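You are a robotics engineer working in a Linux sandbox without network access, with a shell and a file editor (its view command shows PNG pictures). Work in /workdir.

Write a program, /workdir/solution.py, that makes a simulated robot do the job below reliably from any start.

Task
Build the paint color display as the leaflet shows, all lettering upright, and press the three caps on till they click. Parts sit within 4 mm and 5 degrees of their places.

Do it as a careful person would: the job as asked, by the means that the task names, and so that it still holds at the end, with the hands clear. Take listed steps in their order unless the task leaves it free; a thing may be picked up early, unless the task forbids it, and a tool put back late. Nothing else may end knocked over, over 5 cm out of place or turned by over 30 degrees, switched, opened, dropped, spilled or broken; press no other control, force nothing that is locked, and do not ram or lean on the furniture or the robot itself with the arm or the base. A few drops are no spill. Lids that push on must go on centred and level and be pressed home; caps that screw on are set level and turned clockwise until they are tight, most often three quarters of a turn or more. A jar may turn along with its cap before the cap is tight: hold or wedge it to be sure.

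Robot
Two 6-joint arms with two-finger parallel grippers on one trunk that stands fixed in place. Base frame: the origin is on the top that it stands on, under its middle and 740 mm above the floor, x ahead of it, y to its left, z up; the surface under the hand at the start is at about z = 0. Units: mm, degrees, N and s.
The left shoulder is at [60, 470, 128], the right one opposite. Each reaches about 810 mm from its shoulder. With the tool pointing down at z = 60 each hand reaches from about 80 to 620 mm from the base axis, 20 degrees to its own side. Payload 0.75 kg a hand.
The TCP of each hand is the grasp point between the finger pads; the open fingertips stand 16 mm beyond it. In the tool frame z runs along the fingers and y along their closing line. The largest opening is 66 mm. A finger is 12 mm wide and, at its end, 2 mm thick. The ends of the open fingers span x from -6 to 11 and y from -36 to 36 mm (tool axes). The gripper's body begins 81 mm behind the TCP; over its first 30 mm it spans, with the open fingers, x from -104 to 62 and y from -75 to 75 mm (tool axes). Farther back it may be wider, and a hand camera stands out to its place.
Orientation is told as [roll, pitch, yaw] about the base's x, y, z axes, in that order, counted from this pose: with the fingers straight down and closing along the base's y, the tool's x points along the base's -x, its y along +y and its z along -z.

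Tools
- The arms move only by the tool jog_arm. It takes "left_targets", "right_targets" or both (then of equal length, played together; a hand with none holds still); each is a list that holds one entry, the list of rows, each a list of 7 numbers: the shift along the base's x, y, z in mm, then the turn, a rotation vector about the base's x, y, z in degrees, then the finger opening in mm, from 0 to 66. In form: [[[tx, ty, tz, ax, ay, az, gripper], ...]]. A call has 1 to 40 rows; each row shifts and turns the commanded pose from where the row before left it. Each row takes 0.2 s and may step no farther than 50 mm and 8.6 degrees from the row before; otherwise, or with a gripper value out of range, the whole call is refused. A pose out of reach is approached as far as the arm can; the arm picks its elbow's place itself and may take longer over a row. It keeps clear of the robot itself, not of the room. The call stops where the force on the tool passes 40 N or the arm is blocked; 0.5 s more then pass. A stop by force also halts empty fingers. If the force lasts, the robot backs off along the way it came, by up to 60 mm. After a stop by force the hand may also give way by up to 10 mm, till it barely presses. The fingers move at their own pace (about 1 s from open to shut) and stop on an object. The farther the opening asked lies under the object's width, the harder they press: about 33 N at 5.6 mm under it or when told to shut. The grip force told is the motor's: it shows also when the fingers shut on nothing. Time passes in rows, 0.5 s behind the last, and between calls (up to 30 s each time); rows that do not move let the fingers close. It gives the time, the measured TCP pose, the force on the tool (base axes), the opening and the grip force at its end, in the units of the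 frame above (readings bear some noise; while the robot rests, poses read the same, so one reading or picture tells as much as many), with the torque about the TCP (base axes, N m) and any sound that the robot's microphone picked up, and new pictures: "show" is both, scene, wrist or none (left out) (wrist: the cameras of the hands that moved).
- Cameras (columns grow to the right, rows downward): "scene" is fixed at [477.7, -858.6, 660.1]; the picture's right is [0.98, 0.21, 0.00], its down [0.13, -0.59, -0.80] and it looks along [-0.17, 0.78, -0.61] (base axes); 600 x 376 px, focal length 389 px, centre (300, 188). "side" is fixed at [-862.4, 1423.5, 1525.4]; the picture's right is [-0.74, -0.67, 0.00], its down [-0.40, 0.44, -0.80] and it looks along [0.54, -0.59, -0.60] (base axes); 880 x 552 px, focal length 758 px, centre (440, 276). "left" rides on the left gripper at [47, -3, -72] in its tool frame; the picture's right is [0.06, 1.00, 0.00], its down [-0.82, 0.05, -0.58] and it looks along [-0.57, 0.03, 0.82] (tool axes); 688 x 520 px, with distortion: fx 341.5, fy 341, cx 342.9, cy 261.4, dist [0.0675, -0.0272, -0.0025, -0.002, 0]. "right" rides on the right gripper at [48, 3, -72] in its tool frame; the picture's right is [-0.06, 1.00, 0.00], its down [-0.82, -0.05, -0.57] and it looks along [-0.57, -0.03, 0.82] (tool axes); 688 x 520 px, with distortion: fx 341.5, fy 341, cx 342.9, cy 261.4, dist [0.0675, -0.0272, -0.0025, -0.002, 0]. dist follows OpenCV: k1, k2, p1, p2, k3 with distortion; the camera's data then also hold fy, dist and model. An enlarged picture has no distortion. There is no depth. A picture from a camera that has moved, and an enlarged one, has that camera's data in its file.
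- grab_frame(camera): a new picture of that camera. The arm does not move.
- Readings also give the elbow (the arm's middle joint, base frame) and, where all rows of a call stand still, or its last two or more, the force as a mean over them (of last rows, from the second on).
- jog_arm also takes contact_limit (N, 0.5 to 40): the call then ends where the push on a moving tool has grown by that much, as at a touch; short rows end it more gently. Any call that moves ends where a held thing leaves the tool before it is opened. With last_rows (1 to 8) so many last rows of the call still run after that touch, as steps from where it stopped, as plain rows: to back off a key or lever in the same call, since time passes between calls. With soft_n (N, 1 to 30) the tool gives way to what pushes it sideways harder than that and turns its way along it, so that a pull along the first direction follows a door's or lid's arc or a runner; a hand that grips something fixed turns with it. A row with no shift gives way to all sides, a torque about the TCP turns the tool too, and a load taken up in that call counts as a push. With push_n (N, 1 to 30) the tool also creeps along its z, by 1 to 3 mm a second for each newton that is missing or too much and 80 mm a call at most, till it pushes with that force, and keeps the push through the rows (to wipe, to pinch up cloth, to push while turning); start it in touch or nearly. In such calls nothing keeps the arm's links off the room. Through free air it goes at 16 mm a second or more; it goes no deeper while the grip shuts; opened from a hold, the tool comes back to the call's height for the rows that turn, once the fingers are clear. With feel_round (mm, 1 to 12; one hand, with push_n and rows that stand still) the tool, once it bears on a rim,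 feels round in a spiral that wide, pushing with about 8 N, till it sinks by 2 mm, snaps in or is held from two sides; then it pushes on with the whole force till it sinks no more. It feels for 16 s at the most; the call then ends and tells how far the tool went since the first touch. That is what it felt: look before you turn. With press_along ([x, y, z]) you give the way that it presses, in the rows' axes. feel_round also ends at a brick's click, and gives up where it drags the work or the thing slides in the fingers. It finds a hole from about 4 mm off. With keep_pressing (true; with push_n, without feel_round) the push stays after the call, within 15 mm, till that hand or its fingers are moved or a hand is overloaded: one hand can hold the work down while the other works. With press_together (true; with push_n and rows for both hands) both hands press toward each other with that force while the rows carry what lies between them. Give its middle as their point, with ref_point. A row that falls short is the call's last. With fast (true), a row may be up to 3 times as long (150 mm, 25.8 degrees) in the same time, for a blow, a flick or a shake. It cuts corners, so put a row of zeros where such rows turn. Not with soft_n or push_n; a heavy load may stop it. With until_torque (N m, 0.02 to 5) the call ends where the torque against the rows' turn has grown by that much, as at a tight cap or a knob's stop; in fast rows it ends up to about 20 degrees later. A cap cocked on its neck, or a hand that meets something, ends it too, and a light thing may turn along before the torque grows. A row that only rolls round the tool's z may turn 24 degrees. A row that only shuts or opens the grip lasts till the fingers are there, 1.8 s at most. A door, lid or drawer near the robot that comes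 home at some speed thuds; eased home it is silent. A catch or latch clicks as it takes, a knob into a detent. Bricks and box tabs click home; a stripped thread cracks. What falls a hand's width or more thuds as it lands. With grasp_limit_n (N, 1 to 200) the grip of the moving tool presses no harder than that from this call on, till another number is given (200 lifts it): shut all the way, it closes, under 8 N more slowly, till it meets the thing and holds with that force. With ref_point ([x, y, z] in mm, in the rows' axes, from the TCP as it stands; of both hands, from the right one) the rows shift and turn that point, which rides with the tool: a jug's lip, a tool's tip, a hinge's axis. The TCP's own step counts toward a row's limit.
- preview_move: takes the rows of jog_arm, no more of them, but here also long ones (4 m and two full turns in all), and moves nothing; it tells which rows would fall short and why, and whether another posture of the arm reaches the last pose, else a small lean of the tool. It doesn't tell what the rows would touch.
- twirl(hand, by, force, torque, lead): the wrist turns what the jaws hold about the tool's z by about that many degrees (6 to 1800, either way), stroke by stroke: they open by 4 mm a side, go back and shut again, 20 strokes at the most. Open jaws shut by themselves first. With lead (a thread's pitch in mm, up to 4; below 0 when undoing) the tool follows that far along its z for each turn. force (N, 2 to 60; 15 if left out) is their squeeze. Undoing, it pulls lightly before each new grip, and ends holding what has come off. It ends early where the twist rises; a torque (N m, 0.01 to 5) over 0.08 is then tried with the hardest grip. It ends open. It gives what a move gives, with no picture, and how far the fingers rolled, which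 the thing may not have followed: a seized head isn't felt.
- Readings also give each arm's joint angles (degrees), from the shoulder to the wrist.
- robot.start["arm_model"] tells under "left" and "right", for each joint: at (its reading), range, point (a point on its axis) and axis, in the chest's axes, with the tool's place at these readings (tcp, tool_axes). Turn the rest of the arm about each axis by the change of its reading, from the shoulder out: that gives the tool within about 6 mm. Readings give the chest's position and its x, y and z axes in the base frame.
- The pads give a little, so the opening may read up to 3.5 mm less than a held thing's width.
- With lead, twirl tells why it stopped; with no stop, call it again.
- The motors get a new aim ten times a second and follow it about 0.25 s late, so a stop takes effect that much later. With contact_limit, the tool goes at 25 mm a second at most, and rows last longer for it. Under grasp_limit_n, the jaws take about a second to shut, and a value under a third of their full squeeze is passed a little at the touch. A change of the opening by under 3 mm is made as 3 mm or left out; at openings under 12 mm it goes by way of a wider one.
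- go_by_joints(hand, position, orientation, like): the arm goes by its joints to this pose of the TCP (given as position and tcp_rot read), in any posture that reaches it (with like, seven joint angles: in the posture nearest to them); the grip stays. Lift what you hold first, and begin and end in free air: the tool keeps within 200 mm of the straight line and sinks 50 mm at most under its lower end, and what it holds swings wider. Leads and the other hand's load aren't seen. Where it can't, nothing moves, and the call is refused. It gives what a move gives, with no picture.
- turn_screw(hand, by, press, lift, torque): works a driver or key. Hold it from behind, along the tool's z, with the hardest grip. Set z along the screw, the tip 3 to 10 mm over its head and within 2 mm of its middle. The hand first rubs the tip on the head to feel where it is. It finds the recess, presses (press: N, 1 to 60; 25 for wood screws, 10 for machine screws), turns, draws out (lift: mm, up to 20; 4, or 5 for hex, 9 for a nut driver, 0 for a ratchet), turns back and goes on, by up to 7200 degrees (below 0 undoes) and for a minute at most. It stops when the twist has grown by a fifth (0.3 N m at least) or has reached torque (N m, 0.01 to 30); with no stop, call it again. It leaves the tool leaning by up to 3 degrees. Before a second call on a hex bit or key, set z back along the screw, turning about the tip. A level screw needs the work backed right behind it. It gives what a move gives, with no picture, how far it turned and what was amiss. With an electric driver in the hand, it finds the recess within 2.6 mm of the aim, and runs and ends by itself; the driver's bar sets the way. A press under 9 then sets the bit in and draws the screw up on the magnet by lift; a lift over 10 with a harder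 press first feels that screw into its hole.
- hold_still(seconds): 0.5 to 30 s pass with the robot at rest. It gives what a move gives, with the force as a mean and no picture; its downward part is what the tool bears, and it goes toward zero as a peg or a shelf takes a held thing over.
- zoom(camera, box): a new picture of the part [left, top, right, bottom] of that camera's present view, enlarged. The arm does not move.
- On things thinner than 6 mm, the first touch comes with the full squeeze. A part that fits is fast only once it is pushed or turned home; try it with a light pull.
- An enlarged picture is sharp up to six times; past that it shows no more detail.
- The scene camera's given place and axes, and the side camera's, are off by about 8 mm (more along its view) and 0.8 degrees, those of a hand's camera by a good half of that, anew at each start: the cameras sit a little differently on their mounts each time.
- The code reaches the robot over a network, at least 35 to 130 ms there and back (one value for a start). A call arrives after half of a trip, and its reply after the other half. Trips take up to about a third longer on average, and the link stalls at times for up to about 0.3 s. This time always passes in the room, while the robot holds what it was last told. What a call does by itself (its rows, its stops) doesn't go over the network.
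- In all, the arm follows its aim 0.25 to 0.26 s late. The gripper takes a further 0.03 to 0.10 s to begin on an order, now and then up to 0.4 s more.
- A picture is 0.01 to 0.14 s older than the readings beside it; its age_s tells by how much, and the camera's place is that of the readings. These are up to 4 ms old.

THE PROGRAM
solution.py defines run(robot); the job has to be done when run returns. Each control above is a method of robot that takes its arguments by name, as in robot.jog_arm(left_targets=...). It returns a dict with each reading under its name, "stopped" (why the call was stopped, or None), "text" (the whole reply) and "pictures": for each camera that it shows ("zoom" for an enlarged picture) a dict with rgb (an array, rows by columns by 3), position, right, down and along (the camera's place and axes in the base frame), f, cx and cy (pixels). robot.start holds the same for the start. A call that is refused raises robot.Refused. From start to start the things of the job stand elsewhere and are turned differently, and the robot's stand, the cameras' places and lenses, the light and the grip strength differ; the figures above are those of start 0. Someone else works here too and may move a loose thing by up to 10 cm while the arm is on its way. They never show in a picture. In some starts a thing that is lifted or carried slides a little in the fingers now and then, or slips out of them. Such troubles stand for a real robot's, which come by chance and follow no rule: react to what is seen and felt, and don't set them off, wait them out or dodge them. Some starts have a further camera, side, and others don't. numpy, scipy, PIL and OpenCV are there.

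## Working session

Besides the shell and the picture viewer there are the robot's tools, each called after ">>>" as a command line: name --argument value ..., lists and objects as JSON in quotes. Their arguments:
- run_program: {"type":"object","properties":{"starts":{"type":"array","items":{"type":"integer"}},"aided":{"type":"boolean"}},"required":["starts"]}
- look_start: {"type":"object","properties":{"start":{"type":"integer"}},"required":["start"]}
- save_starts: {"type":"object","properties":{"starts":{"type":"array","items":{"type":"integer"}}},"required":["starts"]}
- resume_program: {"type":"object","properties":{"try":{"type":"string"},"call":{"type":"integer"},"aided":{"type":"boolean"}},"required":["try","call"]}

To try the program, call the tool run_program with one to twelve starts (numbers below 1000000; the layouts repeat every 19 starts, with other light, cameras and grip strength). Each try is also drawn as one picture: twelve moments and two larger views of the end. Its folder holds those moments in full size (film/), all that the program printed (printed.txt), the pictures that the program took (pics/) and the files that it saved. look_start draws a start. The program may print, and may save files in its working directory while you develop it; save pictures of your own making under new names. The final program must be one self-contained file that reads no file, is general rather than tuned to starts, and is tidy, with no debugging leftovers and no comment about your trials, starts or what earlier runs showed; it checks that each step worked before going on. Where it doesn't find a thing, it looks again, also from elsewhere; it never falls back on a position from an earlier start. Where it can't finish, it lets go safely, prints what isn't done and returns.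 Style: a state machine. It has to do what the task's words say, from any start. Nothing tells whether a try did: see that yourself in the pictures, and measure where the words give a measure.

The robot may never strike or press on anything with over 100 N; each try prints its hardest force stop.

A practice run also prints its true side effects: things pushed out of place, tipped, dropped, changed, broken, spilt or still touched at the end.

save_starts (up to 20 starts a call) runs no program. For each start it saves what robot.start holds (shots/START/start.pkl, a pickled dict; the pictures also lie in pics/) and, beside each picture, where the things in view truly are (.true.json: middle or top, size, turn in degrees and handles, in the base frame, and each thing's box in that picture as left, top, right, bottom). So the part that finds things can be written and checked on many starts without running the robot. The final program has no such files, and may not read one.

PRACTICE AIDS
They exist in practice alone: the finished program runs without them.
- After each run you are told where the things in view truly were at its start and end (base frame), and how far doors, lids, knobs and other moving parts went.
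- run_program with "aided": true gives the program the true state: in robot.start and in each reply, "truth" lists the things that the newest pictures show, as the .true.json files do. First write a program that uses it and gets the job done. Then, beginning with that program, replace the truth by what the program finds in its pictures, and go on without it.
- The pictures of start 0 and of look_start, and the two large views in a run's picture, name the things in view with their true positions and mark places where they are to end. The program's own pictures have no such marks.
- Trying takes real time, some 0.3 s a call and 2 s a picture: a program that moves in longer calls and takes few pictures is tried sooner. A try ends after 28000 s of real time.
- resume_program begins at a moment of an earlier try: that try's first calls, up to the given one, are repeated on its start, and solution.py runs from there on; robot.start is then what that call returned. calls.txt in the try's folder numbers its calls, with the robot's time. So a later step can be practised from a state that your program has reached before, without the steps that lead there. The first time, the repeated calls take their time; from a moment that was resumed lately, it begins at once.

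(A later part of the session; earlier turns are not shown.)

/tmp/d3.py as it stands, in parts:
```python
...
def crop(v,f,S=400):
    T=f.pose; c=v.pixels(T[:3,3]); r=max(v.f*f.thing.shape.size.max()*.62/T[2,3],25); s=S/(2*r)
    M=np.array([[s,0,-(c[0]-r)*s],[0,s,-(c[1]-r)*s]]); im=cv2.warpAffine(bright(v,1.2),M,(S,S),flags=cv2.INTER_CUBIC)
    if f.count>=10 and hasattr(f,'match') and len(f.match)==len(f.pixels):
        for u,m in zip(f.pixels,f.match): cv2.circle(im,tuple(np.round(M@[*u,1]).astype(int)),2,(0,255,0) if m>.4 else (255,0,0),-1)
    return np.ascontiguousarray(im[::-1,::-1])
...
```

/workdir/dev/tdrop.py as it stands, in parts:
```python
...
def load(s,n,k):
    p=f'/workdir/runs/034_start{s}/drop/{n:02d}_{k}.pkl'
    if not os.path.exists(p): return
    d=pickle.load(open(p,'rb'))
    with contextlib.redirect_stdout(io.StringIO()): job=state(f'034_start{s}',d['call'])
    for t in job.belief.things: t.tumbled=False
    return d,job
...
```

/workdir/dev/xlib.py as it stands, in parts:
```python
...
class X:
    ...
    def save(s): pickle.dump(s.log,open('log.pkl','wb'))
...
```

>>> run_program --starts '[19005,38006,57007,76009,95010,114011,133012,152013,171014]' --aided false

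```text
start 19005: the program ran to its end; ended at 1846 s after 850 calls; force stops 0; side effects: none; picture: runs/042_start19005/film.png
truly, at the start (base frame, mm): display plinth middle [398.0, -163.0, 17.0], turned -88.0 degrees; title sign middle [174.0, -246.0, 12.0], turned 102.0 degrees; top rail middle [175.0, -189.0, 6.0], turned 139.0 degrees; grooved post middle [485.0, -357.0, 93.0], turned -96.0 degrees; grooved post middle [478.0, -423.0, 93.0], turned -96.0 degrees; grooved post middle [471.0, -488.0, 93.0], turned -96.0 degrees; red sample slat middle [326.0, 336.0, 16.0], turned -106.0 degrees; orange sample slat middle [486.0, 145.0, 16.0], turned -131.0 degrees; yellow sample slat middle [205.0, -64.0, 16.0], turned -16.0 degrees; white sample slat middle [292.0, 224.0, 22.0], turned -90.0 degrees; black sample slat middle [456.0, 21.0, 16.0], turned 164.0 degrees; blue sample slat middle [141.0, 45.0, 16.0], turned 140.0 degrees; green sample slat middle [235.0, 52.0, 16.0], turned -103.0 degrees; pink sample slat middle [141.0, 130.0, 16.0], turned 134.0 degrees; china post cap middle [443.0, -564.0, 12.0], turned -169.0 degrees; china post cap middle [249.0, -325.0, 12.0], turned 94.0 degrees
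truly, at the end (base frame, mm): display plinth middle [399.0, -163.0, 17.0], turned -88.0 degrees; title sign middle [367.0, -164.0, 38.0], turned -89.0 degrees; top rail middle [412.0, -162.0, 170.0], turned -88.0 degrees; grooved post middle [410.0, -62.0, 99.0], turned -88.0 degrees; grooved post middle [413.0, -162.0, 99.0], turned -88.0 degrees; grooved post middle [415.0, -262.0, 99.0], turned -89.0 degrees; red sample slat middle [411.0, -112.0, 50.0], turned 92.0 degrees; orange sample slat middle [412.0, -111.0, 82.0], turned 92.0 degrees; yellow sample slat middle [411.0, -112.0, 114.0], turned -88.0 degrees; white sample slat middle [411.0, -112.0, 146.0], turned -88.0 degrees; black sample slat middle [414.0, -211.0, 50.0], turned -88.0 degrees; blue sample slat middle [414.0, -211.0, 82.0], turned -89.0 degrees; green sample slat middle [414.0, -211.0, 114.0], turned 92.0 degrees; pink sample slat middle [414.0, -212.0, 146.0], turned 92.0 degrees; china post cap middle [413.0, -162.0, 188.0], turned 171.0 degrees; china post cap middle [415.0, -262.0, 188.0], turned -128.0 degrees
the fingers missed the cap
the cap is not where it was
the display is built

start 38006: the program ran to its end; ended at 1796 s after 908 calls; force stops 0; side effects: none; picture: runs/042_start38006/film.png
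truly, at the start (base frame, mm): display plinth middle [390.0, -74.0, 17.0], turned -91.0 degrees; title sign middle [225.0, -69.0, 28.0], turned 15.0 degrees; top rail middle [198.0, -36.0, 6.0], turned -66.0 degrees; grooved post middle [456.0, -276.0, 93.0], turned -91.0 degrees; grooved post middle [454.0, -342.0, 93.0], turned -91.0 degrees; grooved post middle [453.0, -408.0, 93.0], turned -91.0 degrees; red sample slat middle [480.0, 199.0, 16.0], turned 70.0 degrees; orange sample slat middle [365.0, 428.0, 16.0], turned 100.0 degrees; yellow sample slat middle [492.0, 314.0, 16.0], turned -75.0 degrees; white sample slat middle [214.0, 131.0, 16.0], turned -14.0 degrees; black sample slat middle [488.0, 431.0, 16.0], turned -141.0 degrees; blue sample slat middle [109.0, 173.0, 16.0], turned -47.0 degrees; green sample slat middle [387.0, 112.0, 16.0], turned -24.0 degrees; pink sample slat middle [204.0, 350.0, 16.0], turned 80.0 degrees; china post cap middle [636.0, -331.0, 12.0], turned 18.0 degrees; china post cap middle [112.0, -189.0, 12.0], turned 97.0 degrees
truly, at the end (base frame, mm): display plinth middle [390.0, -74.0, 17.0], turned -91.0 degrees; title sign middle [358.0, -74.0, 38.0], turned -92.0 degrees; top rail middle [404.0, -74.0, 170.0], turned 89.0 degrees; grooved post middle [404.0, -74.0, 99.0], turned -91.0 degrees; grooved post middle [402.0, -174.0, 99.0], turned -92.0 degrees; grooved post middle [406.0, 26.0, 99.0], turned -91.0 degrees; red sample slat middle [405.0, -24.0, 50.0], turned 88.0 degrees; orange sample slat middle [405.0, -24.0, 82.0], turned -91.0 degrees; yellow sample slat middle [405.0, -24.0, 114.0], turned -92.0 degrees; white sample slat middle [405.0, -24.0, 146.0], turned -91.0 degrees; black sample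 slat middle [403.0, -124.0, 50.0], turned -92.0 degrees; blue sample slat middle [403.0, -124.0, 82.0], turned -91.0 degrees; green sample slat middle [403.0, -124.0, 114.0], turned -91.0 degrees; pink sample slat middle [403.0, -123.0, 146.0], turned -91.0 degrees; china post cap middle [402.0, -174.0, 188.0], turned -39.0 degrees; china post cap middle [406.0, 26.0, 188.0], turned 162.0 degrees
the display is built

start 57007: the program ran to its end; ended at 1758 s after 838 calls; force stops 0; side effects: none; picture: runs/042_start57007/film.png
truly, at the start (base frame, mm): display plinth middle [298.0, -50.0, 17.0], turned -91.0 degrees; title sign middle [126.0, -273.0, 16.0], turned -49.0 degrees; top rail middle [206.0, -53.0, 6.0], turned -86.0 degrees; grooved post middle [429.0, -345.0, 93.0], turned -97.0 degrees; grooved post middle [421.0, -410.0, 93.0], turned -97.0 degrees; grooved post middle [413.0, -476.0, 93.0], turned -97.0 degrees; red sample slat middle [117.0, -133.0, 16.0], turned -10.0 degrees; orange sample slat middle [490.0, 186.0, 16.0], turned 173.0 degrees; yellow sample slat middle [420.0, 123.0, 16.0], turned -92.0 degrees; white sample slat middle [453.0, 348.0, 16.0], turned 123.0 degrees; black sample slat middle [400.0, -52.0, 16.0], turned -92.0 degrees; blue sample slat middle [219.0, 392.0, 16.0], turned 134.0 degrees; green sample slat middle [416.0, 235.0, 16.0], turned 89.0 degrees; pink sample slat middle [39.0, 302.0, 16.0], turned -22.0 degrees; china post cap middle [90.0, -78.0, 12.0], turned 140.0 degrees; china post cap middle [387.0, -166.0, 12.0], turned 149.0 degrees
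truly, at the end (base frame, mm): display plinth middle [298.0, -50.0, 17.0], turned -91.0 degrees; title sign middle [266.0, -50.0, 38.0], turned -91.0 degrees; top rail middle [312.0, -50.0, 170.0], turned -91.0 degrees; grooved post middle [312.0, -50.0, 99.0], turned -91.0 degrees; grooved post middle [313.0, 50.0, 99.0], turned -91.0 degrees; grooved post middle [311.0, -150.0, 99.0], turned -91.0 degrees; red sample slat middle [313.0, 0.0, 50.0], turned -91.0 degrees; orange sample slat middle [313.0, 0.0, 82.0], turned 89.0 degrees; yellow sample slat middle [313.0, 1.0, 114.0], turned -91.0 degrees; white sample slat middle [313.0, 1.0, 146.0], turned -91.0 degrees; black sample slat middle [311.0, -100.0, 50.0], turned -91.0 degrees; blue sample slat middle [312.0, -99.0, 82.0], turned -90.0 degrees; green sample slat middle [312.0, -99.0, 114.0], turned 89.0 degrees; pink sample slat middle [312.0, -99.0, 146.0], turned 89.0 degrees; china post cap middle [313.0, 50.0, 188.0], turned -48.0 degrees; china post cap middle [311.0, -150.0, 188.0], turned -10.0 degrees
the yellow is not home yet
the pink has slid in the fingers
the right arm stopped: right hand out of reach, approached as far as the arm can
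the display is built

start 76009: the program ran to its end; ended at 1646 s after 826 calls; force stops 0; side effects: none; picture: runs/042_start76009/film.png
truly, at the start (base frame, mm): display plinth middle [257.0, -11.0, 17.0], turned -92.0 degrees; title sign middle [68.0, -245.0, 16.0], turned 103.0 degrees; top rail middle [137.0, -115.0, 6.0], turned 91.0 degrees; grooved post middle [332.0, -216.0, 93.0], turned -70.0 degrees; grooved post middle [355.0, -278.0, 93.0], turned -70.0 degrees; grooved post middle [377.0, -340.0, 93.0], turned -70.0 degrees; red sample slat middle [560.0, 208.0, 16.0], turned -144.0 degrees; orange sample slat middle [263.0, 315.0, 22.0], turned -87.0 degrees; yellow sample slat middle [372.0, 9.0, 16.0], turned -68.0 degrees; white sample slat middle [106.0, 63.0, 16.0], turned -132.0 degrees; black sample slat middle [65.0, 173.0, 16.0], turned 86.0 degrees; blue sample slat middle [291.0, 416.0, 16.0], turned 153.0 degrees; green sample slat middle [386.0, 186.0, 16.0], turned -135.0 degrees; pink sample slat middle [396.0, 342.0, 16.0], turned -52.0 degrees; china post cap middle [471.0, -440.0, 12.0], turned 27.0 degrees; china post cap middle [93.0, -339.0, 12.0], turned 154.0 degrees
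truly, at the end (base frame, mm): display plinth middle [257.0, -11.0, 17.0], turned -92.0 degrees; title sign middle [225.0, -10.0, 38.0], turned 88.0 degrees; top rail middle [271.0, -11.0, 170.0], turned 88.0 degrees; grooved post middle [271.0, -11.0, 99.0], turned 88.0 degrees; grooved post middle [274.0, 89.0, 99.0], turned -92.0 degrees; grooved post middle [268.0, -111.0, 99.0], turned -92.0 degrees; red sample slat middle [273.0, 39.0, 50.0], turned 88.0 degrees; orange sample slat middle [273.0, 39.0, 82.0], turned 88.0 degrees; yellow sample slat middle [273.0, 39.0, 114.0], turned -92.0 degrees; white sample slat middle [273.0, 39.0, 146.0], turned -92.0 degrees; black sample slat middle [270.0, -61.0, 50.0], turned 89.0 degrees; blue sample slat middle [270.0, -61.0, 82.0], turned -92.0 degrees; green sample slat middle [269.0, -61.0, 114.0], turned -92.0 degrees; pink sample slat middle [269.0, -61.0, 146.0], turned 88.0 degrees; china post cap middle [274.0, 89.0, 188.0], turned 4.0 degrees; china post cap middle [268.0, -111.0, 188.0], turned -153.0 degrees
the display is built

start 95010: the program ran to its end; ended at 1844 s after 879 calls; force stops 0; side effects: none; picture: runs/042_start95010/film.png
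truly, at the start (base frame, mm): display plinth middle [380.0, -118.0, 17.0], turned -95.0 degrees; title sign middle [209.0, -170.0, 16.0], turned -168.0 degrees; top rail middle [101.0, -118.0, 6.0], turned -86.0 degrees; grooved post middle [358.0, -313.0, 93.0], turned -98.0 degrees; grooved post middle [349.0, -379.0, 93.0], turned -98.0 degrees; grooved post middle [339.0, -444.0, 93.0], turned -98.0 degrees; red sample slat middle [244.0, -4.0, 16.0], turned 79.0 degrees; orange sample slat middle [560.0, 207.0, 16.0], turned -156.0 degrees; yellow sample slat middle [531.0, 142.0, 16.0], turned -25.0 degrees; white sample slat middle [131.0, 277.0, 16.0], turned -119.0 degrees; black sample slat middle [368.0, 274.0, 22.0], turned -90.0 degrees; blue sample slat middle [374.0, 89.0, 16.0], turned 1.0 degrees; green sample slat middle [428.0, 147.0, 16.0], turned 136.0 degrees; pink sample slat middle [103.0, 132.0, 16.0], turned 76.0 degrees; china post cap middle [214.0, -300.0, 12.0], turned 16.0 degrees; china post cap middle [421.0, -412.0, 12.0], turned 56.0 degrees
truly, at the end (base frame, mm): display plinth middle [380.0, -117.0, 17.0], turned -95.0 degrees; title sign middle [348.0, -114.0, 38.0], turned -95.0 degrees; top rail middle [394.0, -119.0, 170.0], turned 85.0 degrees; grooved post middle [394.0, -118.0, 99.0], turned -95.0 degrees; grooved post middle [402.0, -19.0, 99.0], turned -95.0 degrees; grooved post middle [386.0, -218.0, 99.0], turned -95.0 degrees; red sample slat middle [398.0, -68.0, 50.0], turned -95.0 degrees; orange sample slat middle [398.0, -68.0, 82.0], turned 85.0 degrees; yellow sample slat middle [398.0, -68.0, 114.0], turned -95.0 degrees; white sample slat middle [398.0, -68.0, 146.0], turned 85.0 degrees; black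 sample slat middle [390.0, -168.0, 50.0], turned 85.0 degrees; blue sample slat middle [390.0, -167.0, 82.0], turned -95.0 degrees; green sample slat middle [390.0, -167.0, 114.0], turned 85.0 degrees; pink sample slat middle [390.0, -167.0, 146.0], turned 85.0 degrees; china post cap middle [386.0, -218.0, 188.0], turned -140.0 degrees; china post cap middle [394.0, -118.0, 188.0], turned -58.0 degrees
the display is built

start 114011: the program ran to its end; ended at 1591 s after 798 calls; force stops 0; side effects: none; picture: runs/042_start114011/film.png
truly, at the start (base frame, mm): display plinth middle [340.0, 33.0, 17.0], turned -83.0 degrees; title sign middle [508.0, -272.0, 16.0], turned 96.0 degrees; top rail middle [223.0, 45.0, 6.0], turned 87.0 degrees; grooved post middle [426.0, -185.0, 93.0], turned -94.0 degrees; grooved post middle [422.0, -251.0, 93.0], turned -94.0 degrees; grooved post middle [418.0, -317.0, 93.0], turned -94.0 degrees; red sample slat middle [143.0, 139.0, 16.0], turned -98.0 degrees; orange sample slat middle [376.0, 424.0, 22.0], turned -90.0 degrees; yellow sample slat middle [365.0, 559.0, 16.0], turned -120.0 degrees; white sample slat middle [64.0, 169.0, 16.0], turned -8.0 degrees; black sample slat middle [503.0, 503.0, 16.0], turned -73.0 degrees; blue sample slat middle [445.0, 165.0, 16.0], turned 80.0 degrees; green sample slat middle [192.0, 355.0, 16.0], turned 72.0 degrees; pink sample slat middle [569.0, 312.0, 16.0], turned 125.0 degrees; china post cap middle [173.0, -97.0, 12.0], turned -3.0 degrees; china post cap middle [240.0, -226.0, 12.0], turned 176.0 degrees
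truly, at the end (base frame, mm): display plinth middle [340.0, 34.0, 17.0], turned -83.0 degrees; title sign middle [309.0, 30.0, 38.0], turned 97.0 degrees; top rail middle [354.0, 35.0, 170.0], turned -83.0 degrees; grooved post middle [354.0, 35.0, 99.0], turned -83.0 degrees; grooved post middle [367.0, -64.0, 99.0], turned -82.0 degrees; grooved post middle [342.0, 135.0, 99.0], turned -83.0 degrees; red sample slat middle [348.0, 85.0, 50.0], turned 97.0 degrees; orange sample slat middle [348.0, 85.0, 82.0], turned 97.0 degrees; yellow sample slat middle [348.0, 86.0, 114.0], turned 97.0 degrees; white sample slat middle [348.0, 86.0, 146.0], turned 97.0 degrees; black sample slat middle [360.0, -14.0, 50.0], turned 97.0 degrees; blue sample slat middle [361.0, -14.0, 82.0], turned 97.0 degrees; green sample slat middle [360.0, -14.0, 114.0], turned -83.0 degrees; pink sample slat middle [360.0, -14.0, 146.0], turned 97.0 degrees; china post cap middle [342.0, 135.0, 188.0], turned 119.0 degrees; china post cap middle [354.0, 35.0, 188.0], turned 81.0 degrees
solution.py:909: RuntimeWarning: invalid value encountered in scalar divide
  return area @ own / (area @ shown + 1e-9), area @ shown / area.sum()
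the display is built

start 133012: the program ran to its end; ended at 1973 s after 954 calls; force stops 0; side effects: none; picture: runs/042_start133012/film.png
truly, at the start (base frame, mm): display plinth middle [413.0, -84.0, 17.0], turned 88.0 degrees; title sign middle [277.0, -97.0, 28.0], turned 162.0 degrees; top rail middle [268.0, -132.0, 6.0], turned 90.0 degrees; grooved post middle [320.0, -309.0, 93.0], turned -90.0 degrees; grooved post middle [320.0, -375.0, 93.0], turned -90.0 degrees; grooved post middle [320.0, -441.0, 93.0], turned -90.0 degrees; red sample slat middle [240.0, 190.0, 16.0], turned 72.0 degrees; orange sample slat middle [135.0, 304.0, 16.0], turned 175.0 degrees; yellow sample slat middle [452.0, 91.0, 5.0], turned 13.0 degrees; white sample slat middle [292.0, 274.0, 22.0], turned -90.0 degrees; black sample slat middle [139.0, 159.0, 16.0], turned 96.0 degrees; blue sample slat middle [489.0, 363.0, 16.0], turned -30.0 degrees; green sample slat middle [253.0, 55.0, 16.0], turned 137.0 degrees; pink sample slat middle [552.0, 231.0, 16.0], turned 76.0 degrees; china post cap middle [129.0, -13.0, 12.0], turned -100.0 degrees; china post cap middle [518.0, -428.0, 12.0], turned -20.0 degrees
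truly, at the end (base frame, mm): display plinth middle [413.0, -84.0, 17.0], turned 88.0 degrees; title sign middle [445.0, -84.0, 38.0], turned 88.0 degrees; top rail middle [398.0, -83.0, 170.0], turned 88.0 degrees; grooved post middle [395.0, -183.0, 99.0], turned 87.0 degrees; grooved post middle [399.0, -83.0, 99.0], turned 88.0 degrees; grooved post middle [402.0, 17.0, 99.0], turned -92.0 degrees; red sample slat middle [396.0, -133.0, 50.0], turned 88.0 degrees; orange sample slat middle [397.0, -133.0, 82.0], turned 88.0 degrees; yellow sample slat middle [397.0, -134.0, 114.0], turned 88.0 degrees; white sample slat middle [397.0, -133.0, 146.0], turned -92.0 degrees; black sample slat middle [400.0, -33.0, 50.0], turned 88.0 degrees; blue sample slat middle [401.0, -33.0, 82.0], turned -92.0 degrees; green sample slat middle [400.0, -34.0, 114.0], turned 88.0 degrees; pink sample slat middle [401.0, -33.0, 146.0], turned 88.0 degrees; china post cap middle [402.0, 17.0, 188.0], turned 29.0 degrees; china post cap middle [395.0, -183.0, 188.0], turned -10.0 degrees
the display is built

start 152013: the program ran to its end; ended at 1572 s after 779 calls; force stops 0; side effects: none; picture: runs/042_start152013/film.png
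truly, at the start (base frame, mm): display plinth middle [251.0, -14.0, 17.0], turned -92.0 degrees; title sign middle [60.0, -195.0, 16.0], turned -153.0 degrees; top rail middle [83.0, -16.0, 6.0], turned -89.0 degrees; grooved post middle [390.0, -230.0, 93.0], turned -102.0 degrees; grooved post middle [376.0, -294.0, 93.0], turned -102.0 degrees; grooved post middle [362.0, -359.0, 93.0], turned -102.0 degrees; red sample slat middle [497.0, 355.0, 16.0], turned -29.0 degrees; orange sample slat middle [119.0, 219.0, 16.0], turned 89.0 degrees; yellow sample slat middle [53.0, 230.0, 16.0], turned 67.0 degrees; white sample slat middle [153.0, 65.0, 16.0], turned -98.0 degrees; black sample slat middle [481.0, 244.0, 16.0], turned -3.0 degrees; blue sample slat middle [350.0, -20.0, 16.0], turned 102.0 degrees; green sample slat middle [283.0, 449.0, 16.0], turned -37.0 degrees; pink sample slat middle [142.0, -63.0, 16.0], turned 106.0 degrees; china post cap middle [421.0, -483.0, 12.0], turned -128.0 degrees; china post cap middle [159.0, -153.0, 12.0], turned -64.0 degrees
truly, at the end (base frame, mm): display plinth middle [251.0, -14.0, 17.0], turned -92.0 degrees; title sign middle [220.0, -13.0, 38.0], turned 88.0 degrees; top rail middle [265.0, -15.0, 170.0], turned -92.0 degrees; grooved post middle [265.0, -15.0, 99.0], turned 88.0 degrees; grooved post middle [261.0, -115.0, 99.0], turned 88.0 degrees; grooved post middle [270.0, 85.0, 99.0], turned -92.0 degrees; red sample slat middle [268.0, 35.0, 50.0], turned 88.0 degrees; orange sample slat middle [268.0, 35.0, 82.0], turned -92.0 degrees; yellow sample slat middle [268.0, 35.0, 114.0], turned -92.0 degrees; white sample slat middle [268.0, 36.0, 146.0], turned -92.0 degrees; black sample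 slat middle [263.0, -64.0, 50.0], turned -92.0 degrees; blue sample slat middle [263.0, -65.0, 82.0], turned 88.0 degrees; green sample slat middle [264.0, -64.0, 114.0], turned 88.0 degrees; pink sample slat middle [264.0, -64.0, 146.0], turned 88.0 degrees; china post cap middle [265.0, -15.0, 188.0], turned 62.0 degrees; china post cap middle [270.0, 85.0, 188.0], turned 22.0 degrees
the display is built

start 171014: the program ran to its end; ended at 1738 s after 827 calls; force stops 0; side effects: none; picture: runs/042_start171014/film.png
truly, at the start (base frame, mm): display plinth middle [355.0, 70.0, 17.0], turned -90.0 degrees; title sign middle [268.0, -219.0, 16.0], turned -173.0 degrees; top rail middle [145.0, 51.0, 6.0], turned -68.0 degrees; grooved post middle [466.0, -177.0, 93.0], turned -79.0 degrees; grooved post middle [478.0, -242.0, 93.0], turned -79.0 degrees; grooved post middle [490.0, -307.0, 93.0], turned -79.0 degrees; red sample slat middle [334.0, 316.0, 22.0], turned -90.0 degrees; orange sample slat middle [540.0, 509.0, 16.0], turned 165.0 degrees; yellow sample slat middle [474.0, 370.0, 16.0], turned 75.0 degrees; white sample slat middle [225.0, 430.0, 16.0], turned -92.0 degrees; black sample slat middle [470.0, 118.0, 16.0], turned 40.0 degrees; blue sample slat middle [476.0, 244.0, 16.0], turned -99.0 degrees; green sample slat middle [546.0, 365.0, 16.0], turned 108.0 degrees; pink sample slat middle [183.0, 301.0, 16.0], turned 86.0 degrees; china post cap middle [447.0, -44.0, 12.0], turned 118.0 degrees; china post cap middle [220.0, -363.0, 12.0], turned 40.0 degrees
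truly, at the end (base frame, mm): display plinth middle [355.0, 70.0, 17.0], turned -90.0 degrees; title sign middle [323.0, 69.0, 38.0], turned -90.0 degrees; top rail middle [369.0, 70.0, 170.0], turned -90.0 degrees; grooved post middle [369.0, -30.0, 99.0], turned -90.0 degrees; grooved post middle [369.0, 70.0, 99.0], turned -90.0 degrees; grooved post middle [369.0, 170.0, 99.0], turned -90.0 degrees; red sample slat middle [369.0, 120.0, 50.0], turned -90.0 degrees; orange sample slat middle [369.0, 121.0, 82.0], turned -90.0 degrees; yellow sample slat middle [369.0, 121.0, 114.0], turned -90.0 degrees; white sample slat middle [369.0, 121.0, 146.0], turned 90.0 degrees; black sample slat middle [369.0, 20.0, 50.0], turned 90.0 degrees; blue sample slat middle [369.0, 20.0, 82.0], turned -90.0 degrees; green sample slat middle [369.0, 21.0, 114.0], turned 91.0 degrees; pink sample slat middle [369.0, 21.0, 146.0], turned -89.0 degrees; china post cap middle [369.0, -30.0, 188.0], turned 80.0 degrees; china post cap middle [369.0, 70.0, 188.0], turned -127.0 degrees
the fingers missed the rail
the display is built
```

```bash
cd /workdir; md5sum solution.py; ls runs/042_start19005 runs/042_start19005/film; ls runs/042_start19005/pics | tail -5; python - <<'E'
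from PIL import Image
import glob
im=Image.open(sorted(glob.glob('runs/042_start19005/film/*'))[-1]); print(im.size)
E
sed -n 895,912p solution.py
```

```text
edcca536bd1806c8e0124c543fedd49b  solution.py
runs/042_start19005:
calls.txt
film
film.png
pics
printed.txt
solution.py

runs/042_start19005/film:
00_0s.png
01_48s.png
02_97s.png
03_141s.png
04_237s.png
05_391s.png
06_637s.png
07_845s.png
08_1042s.png
09_1230s.png
10_1525s.png
11_1846s.png
902_zoom.png
904_zoom.json
904_zoom.png
909_zoom.json
909_zoom.png
(640, 400)
        unlike = [other for other in self.belief.things if other is thing or paint(other) != paint(thing)]
        ends = apply(self.eye, self.view.rays(pixels) * 1500)
        return self.belief.thing_boxes(unlike).grown(3).hide(self.eye[:3, 3], ends)

    def fill(self, thing, T):
        """The share of a thing's visible surface that has its colour, and the visible share."""
        points, normals = thing.shape.skin
        points = apply(T, points)
        area = np.maximum((unit(self.eye[:3, 3] - points) * (normals @ T[:3, :3].T)).sum(1), 0)
        pixels = self.view.pixels(apply(inv(self.eye), points))
        coloured = self.view.read(self.mask(thing), pixels)
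        shown = (coloured | ~self.view.read(self.blind, pixels)) & ~self.belief.screens(
            self.view.camera, thing).hide(self.eye[:3, 3], points, 3.0)
        own = (coloured & shown) * (1 - 0.35 * self._taken(thing, pixels))
        return area @ own / (area @ shown + 1e-9), area @ shown / area.sum()

    def lettering(self, thing, T):
        """1 if a part at T shows its lettering upright, -1 if upside down, 0 if blank; None if not to be told.
```

```bash
cd /workdir; cat > dev/ends.py <<'E'
"""python dev/ends.py RUN: end frames -> /tmp/e.png ; last zooms turned upright -> /tmp/z.png"""
import sys,glob,json,numpy as np
from PIL import Image,ImageDraw
rs=sorted(glob.glob(f'/workdir/runs/{sys.argv[1]}_start*')); n=len(rs); cols=3 if n<=9 else 4; rows=-(-n//cols)
E=Image.new('RGB',(cols*480,rows*400),'white'); Zm=Image.new('RGB',(cols*480,rows*440),'white')
for k,r in enumerate(rs):
    im=Image.open(sorted(glob.glob(r+'/film/*'))[-1]).convert('RGB').crop((220,110,520,360)).resize((480,400),Image.LANCZOS)
    ImageDraw.Draw(im).text((4,4),r.split('start')[1],fill='red'); E.paste(im,(480*(k%cols),400*(k//cols)))
    f=sorted(glob.glob(r+'/pics/*_zoom.png'),key=lambda f:int(f.split('/')[-1].split('_')[0]))[-1]; j=json.load(open(f[:-3]+'json')); j=j.get('camera',j) if isinstance(j.get('camera'),dict) else j
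    im=Image.open(f).convert('RGB'); ang=np.degrees(np.arctan2(j['right'][2],-j['down'][2]))
    im=im.rotate(ang,Image.BICUBIC,expand=True); im.thumbnail((480,440)); ImageDraw.Draw(im).text((4,4),r.split('start')[1],fill='red'); Zm.paste(im,(480*(k%cols),440*(k//cols)))
E.save('/tmp/e.png'); Zm.save('/tmp/z.png')
E
cat runs/042_start19005/pics/909_zoom.json | head -c 600; python dev/ends.py 042
```

```text
{"position": [232.3, -119.1, 188.6], "right": [0.3713, -0.7115, 0.5966], "down": [-0.8676, -0.4947, -0.0499], "along": [0.3307, -0.4991, -0.801], "f": 534.8, "cx": 376.5, "cy": 396.1, "age_s": 0.026}
```

View /tmp/e.png

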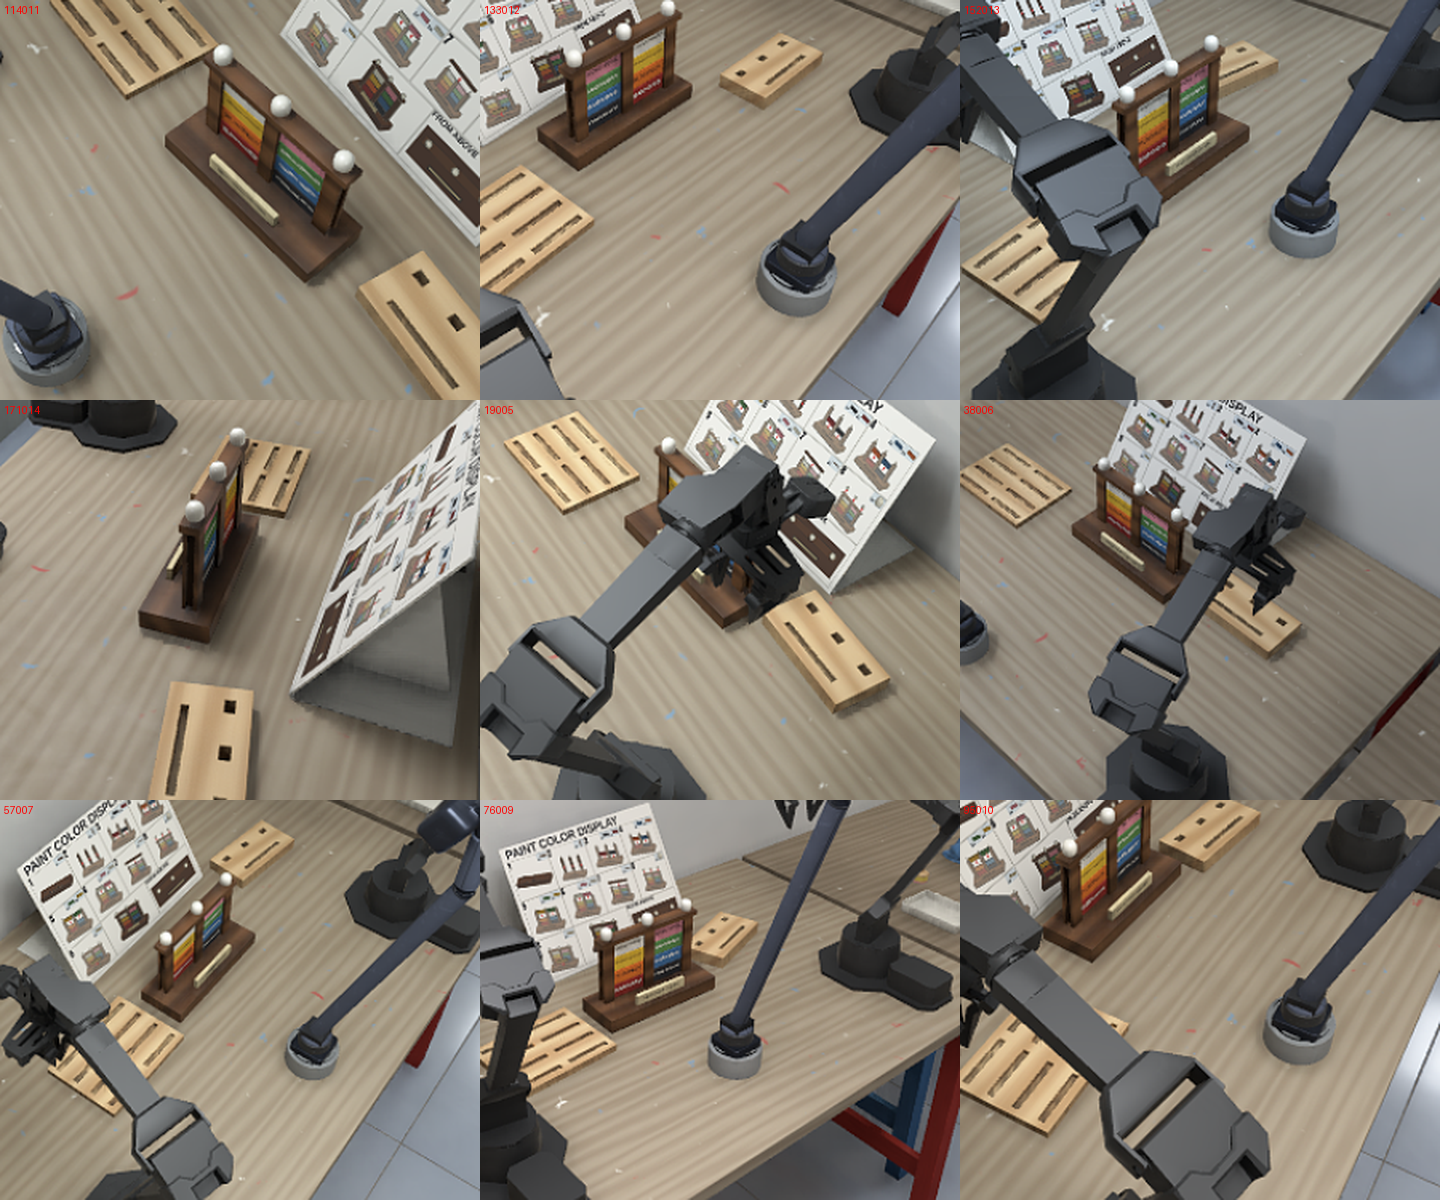

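View /tmp/z.png

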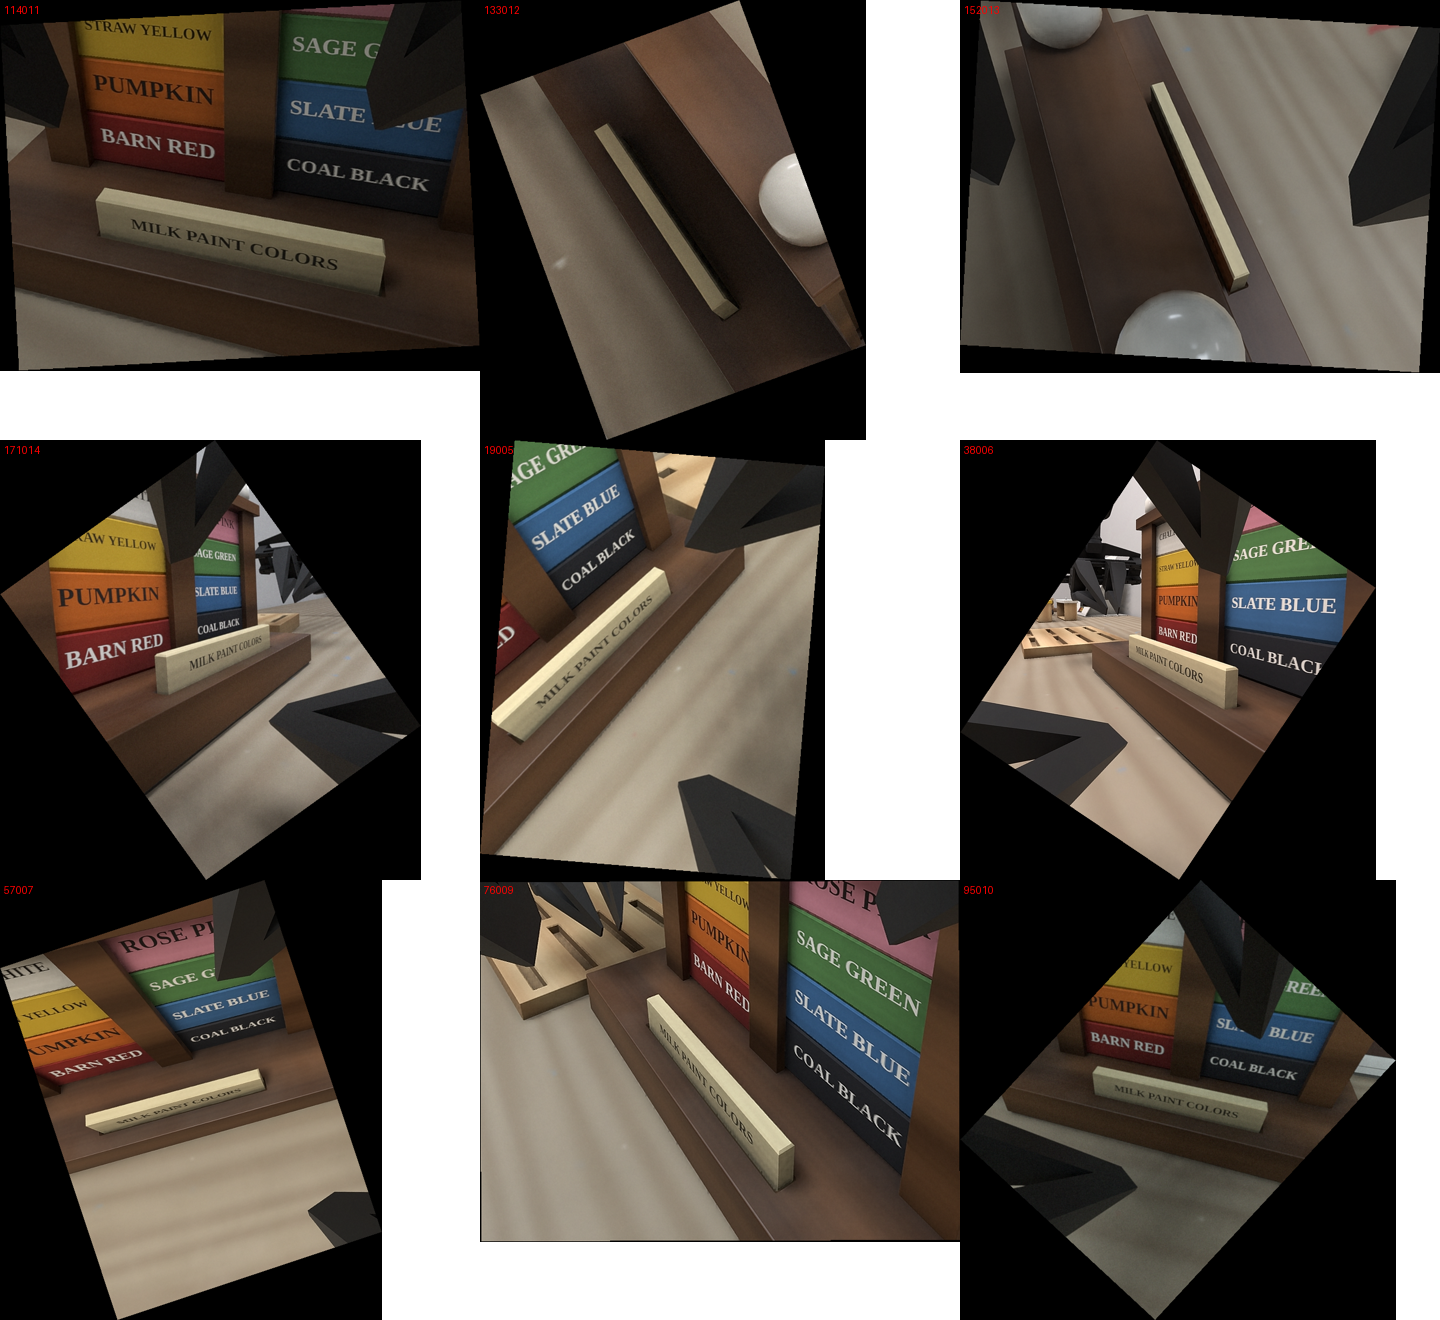

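```bash
cd /workdir; cat > dev/tops.py <<'E'
"""python dev/tops.py RUN start:x,y,yaw ... : best late views of the top rows and of the sign, upright -> /tmp/z.png"""
import sys,glob,json,numpy as np,cv2
from PIL import Image,ImageDraw
tiles=[]
for a in sys.argv[2:]:
    s,p=a.split(':'); x,y,yaw=map(float,p.split(',')); c,sn=np.cos(np.radians(yaw)),np.sin(np.radians(yaw)); ex,ey=np.array([c,sn,0]),np.array([-sn,c,0]); O=np.array([x,y,0])
    fs=sorted(glob.glob(f'/workdir/runs/{sys.argv[1]}_start{s}/pics/*.png'),key=lambda f:int(f.split('/')[-1].split('_')[0]))
    def best(fs,pts,colour):
        out=[]
        for f in fs:
            j=json.load(open(f[:-3]+'json')); im=Image.open(f); R=np.array([j['right'],j['down'],j['along']]); d=pts-np.array(j['position']); q=d@R.T
            if q[:,2].min()<30: continue
            F=j.get('f',j.get('fx')); u=q[:,:2]/q[:,2:]*F+[j['cx'],j['cy']]; ins=((u>0)&(u<im.size)).all(1).mean()
            face=abs(d.mean(0)@ey)/np.linalg.norm(d.mean(0)); out.append((ins**3*face**2*min(F/q[:,2].mean(),2.2),f,j,u))
        return sorted(out,key=lambda e:-e[0])
    for name,sel,pts,k in (('top',fs[int(len(fs)*.72):],np.array([O+ex*u+ey*14+[0,0,z] for u in(-85,-30,30,85) for z in(50,114,150)]),2),('sign',fs[-9:],np.array([O+ex*u-ey*38+[0,0,z] for u in(-50,50) for z in(42,70)]),1)):
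        for sc,f,j,u in best(sel,pts,None)[:k]:
            im=Image.open(f).convert('RGB'); lo,hi=np.maximum(u.min(0)-70,0),np.minimum(u.max(0)+70,im.size); im=im.crop((*lo,*hi))
            im=im.rotate(np.degrees(np.arctan2(j['right'][2],-j['down'][2])),Image.BICUBIC,expand=True); r=min(330/im.size[0],290/im.size[1]); im=im.resize((int(im.size[0]*r),int(im.size[1]*r)),Image.LANCZOS)
            ImageDraw.Draw(im).text((4,4),s+' '+f.split('/')[-1],fill='cyan'); tiles.append(im)
W=Image.new('RGB',(6*330,-(-len(tiles)//6)*290),'white')
for k,im in enumerate(tiles): W.paste(im,(330*(k%6),290*(k//6)))
W.save('/tmp/z.png')
E
python dev/tops.py 042 19005:399,-163,-88 38006:390,-74,-91 57007:298,-50,-91 76009:257,-11,-92 95010:380,-117,-95 114011:340,34,-83 133012:413,-84,88 152013:251,-14,-92 171014:355,70,-90
```

```text
(no output)
```

View /tmp/z.png

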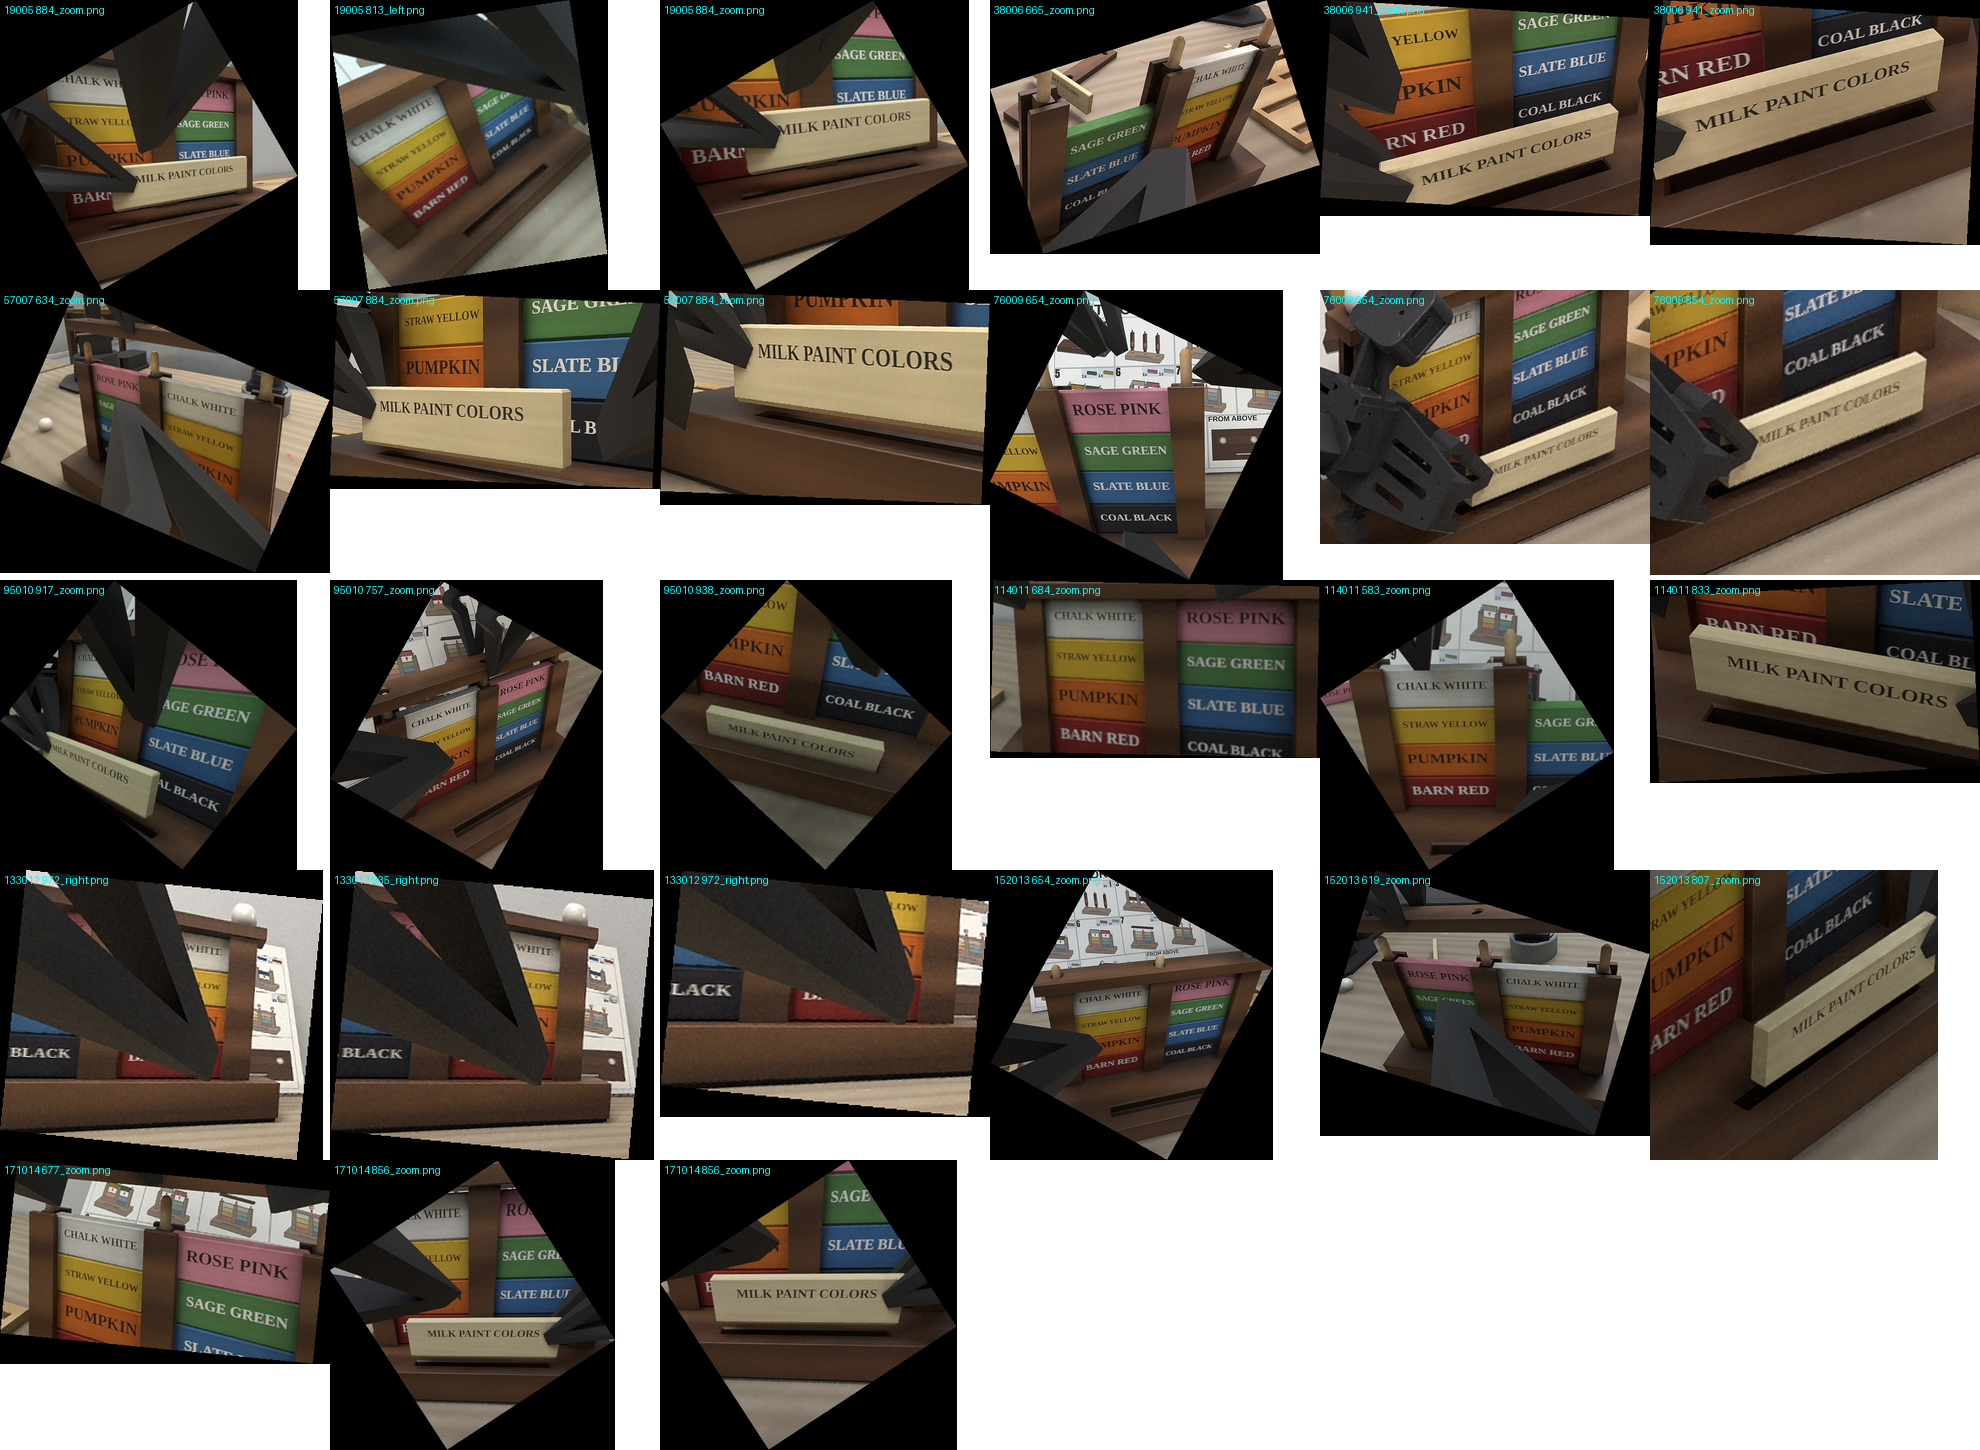

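```bash
cd /workdir; python - <<'E'
import glob,json,numpy as np
from PIL import Image,ImageDraw
fs=sorted(glob.glob('runs/042_start133012/pics/*_zoom.png'),key=lambda f:int(f.split('/')[-1].split('_')[0]))
sel=fs[-9:-1]+fs[int(len(fs)*.70):int(len(fs)*.82):4][:4]
W=Image.new('RGB',(4*330,3*280),'white')
for k,f in enumerate(sel):
    j=json.load(open(f[:-3]+'json')); im=Image.open(f).convert('RGB').rotate(np.degrees(np.arctan2(j['right'][2],-j['down'][2])),Image.BICUBIC,expand=True); im.thumbnail((330,280)); ImageDraw.Draw(im).text((4,4),f.split('/')[-1],fill='cyan'); W.paste(im,(330*(k%4),280*(k//4)))
W.save('/tmp/z.png')
E
```

```text
(no output)
```

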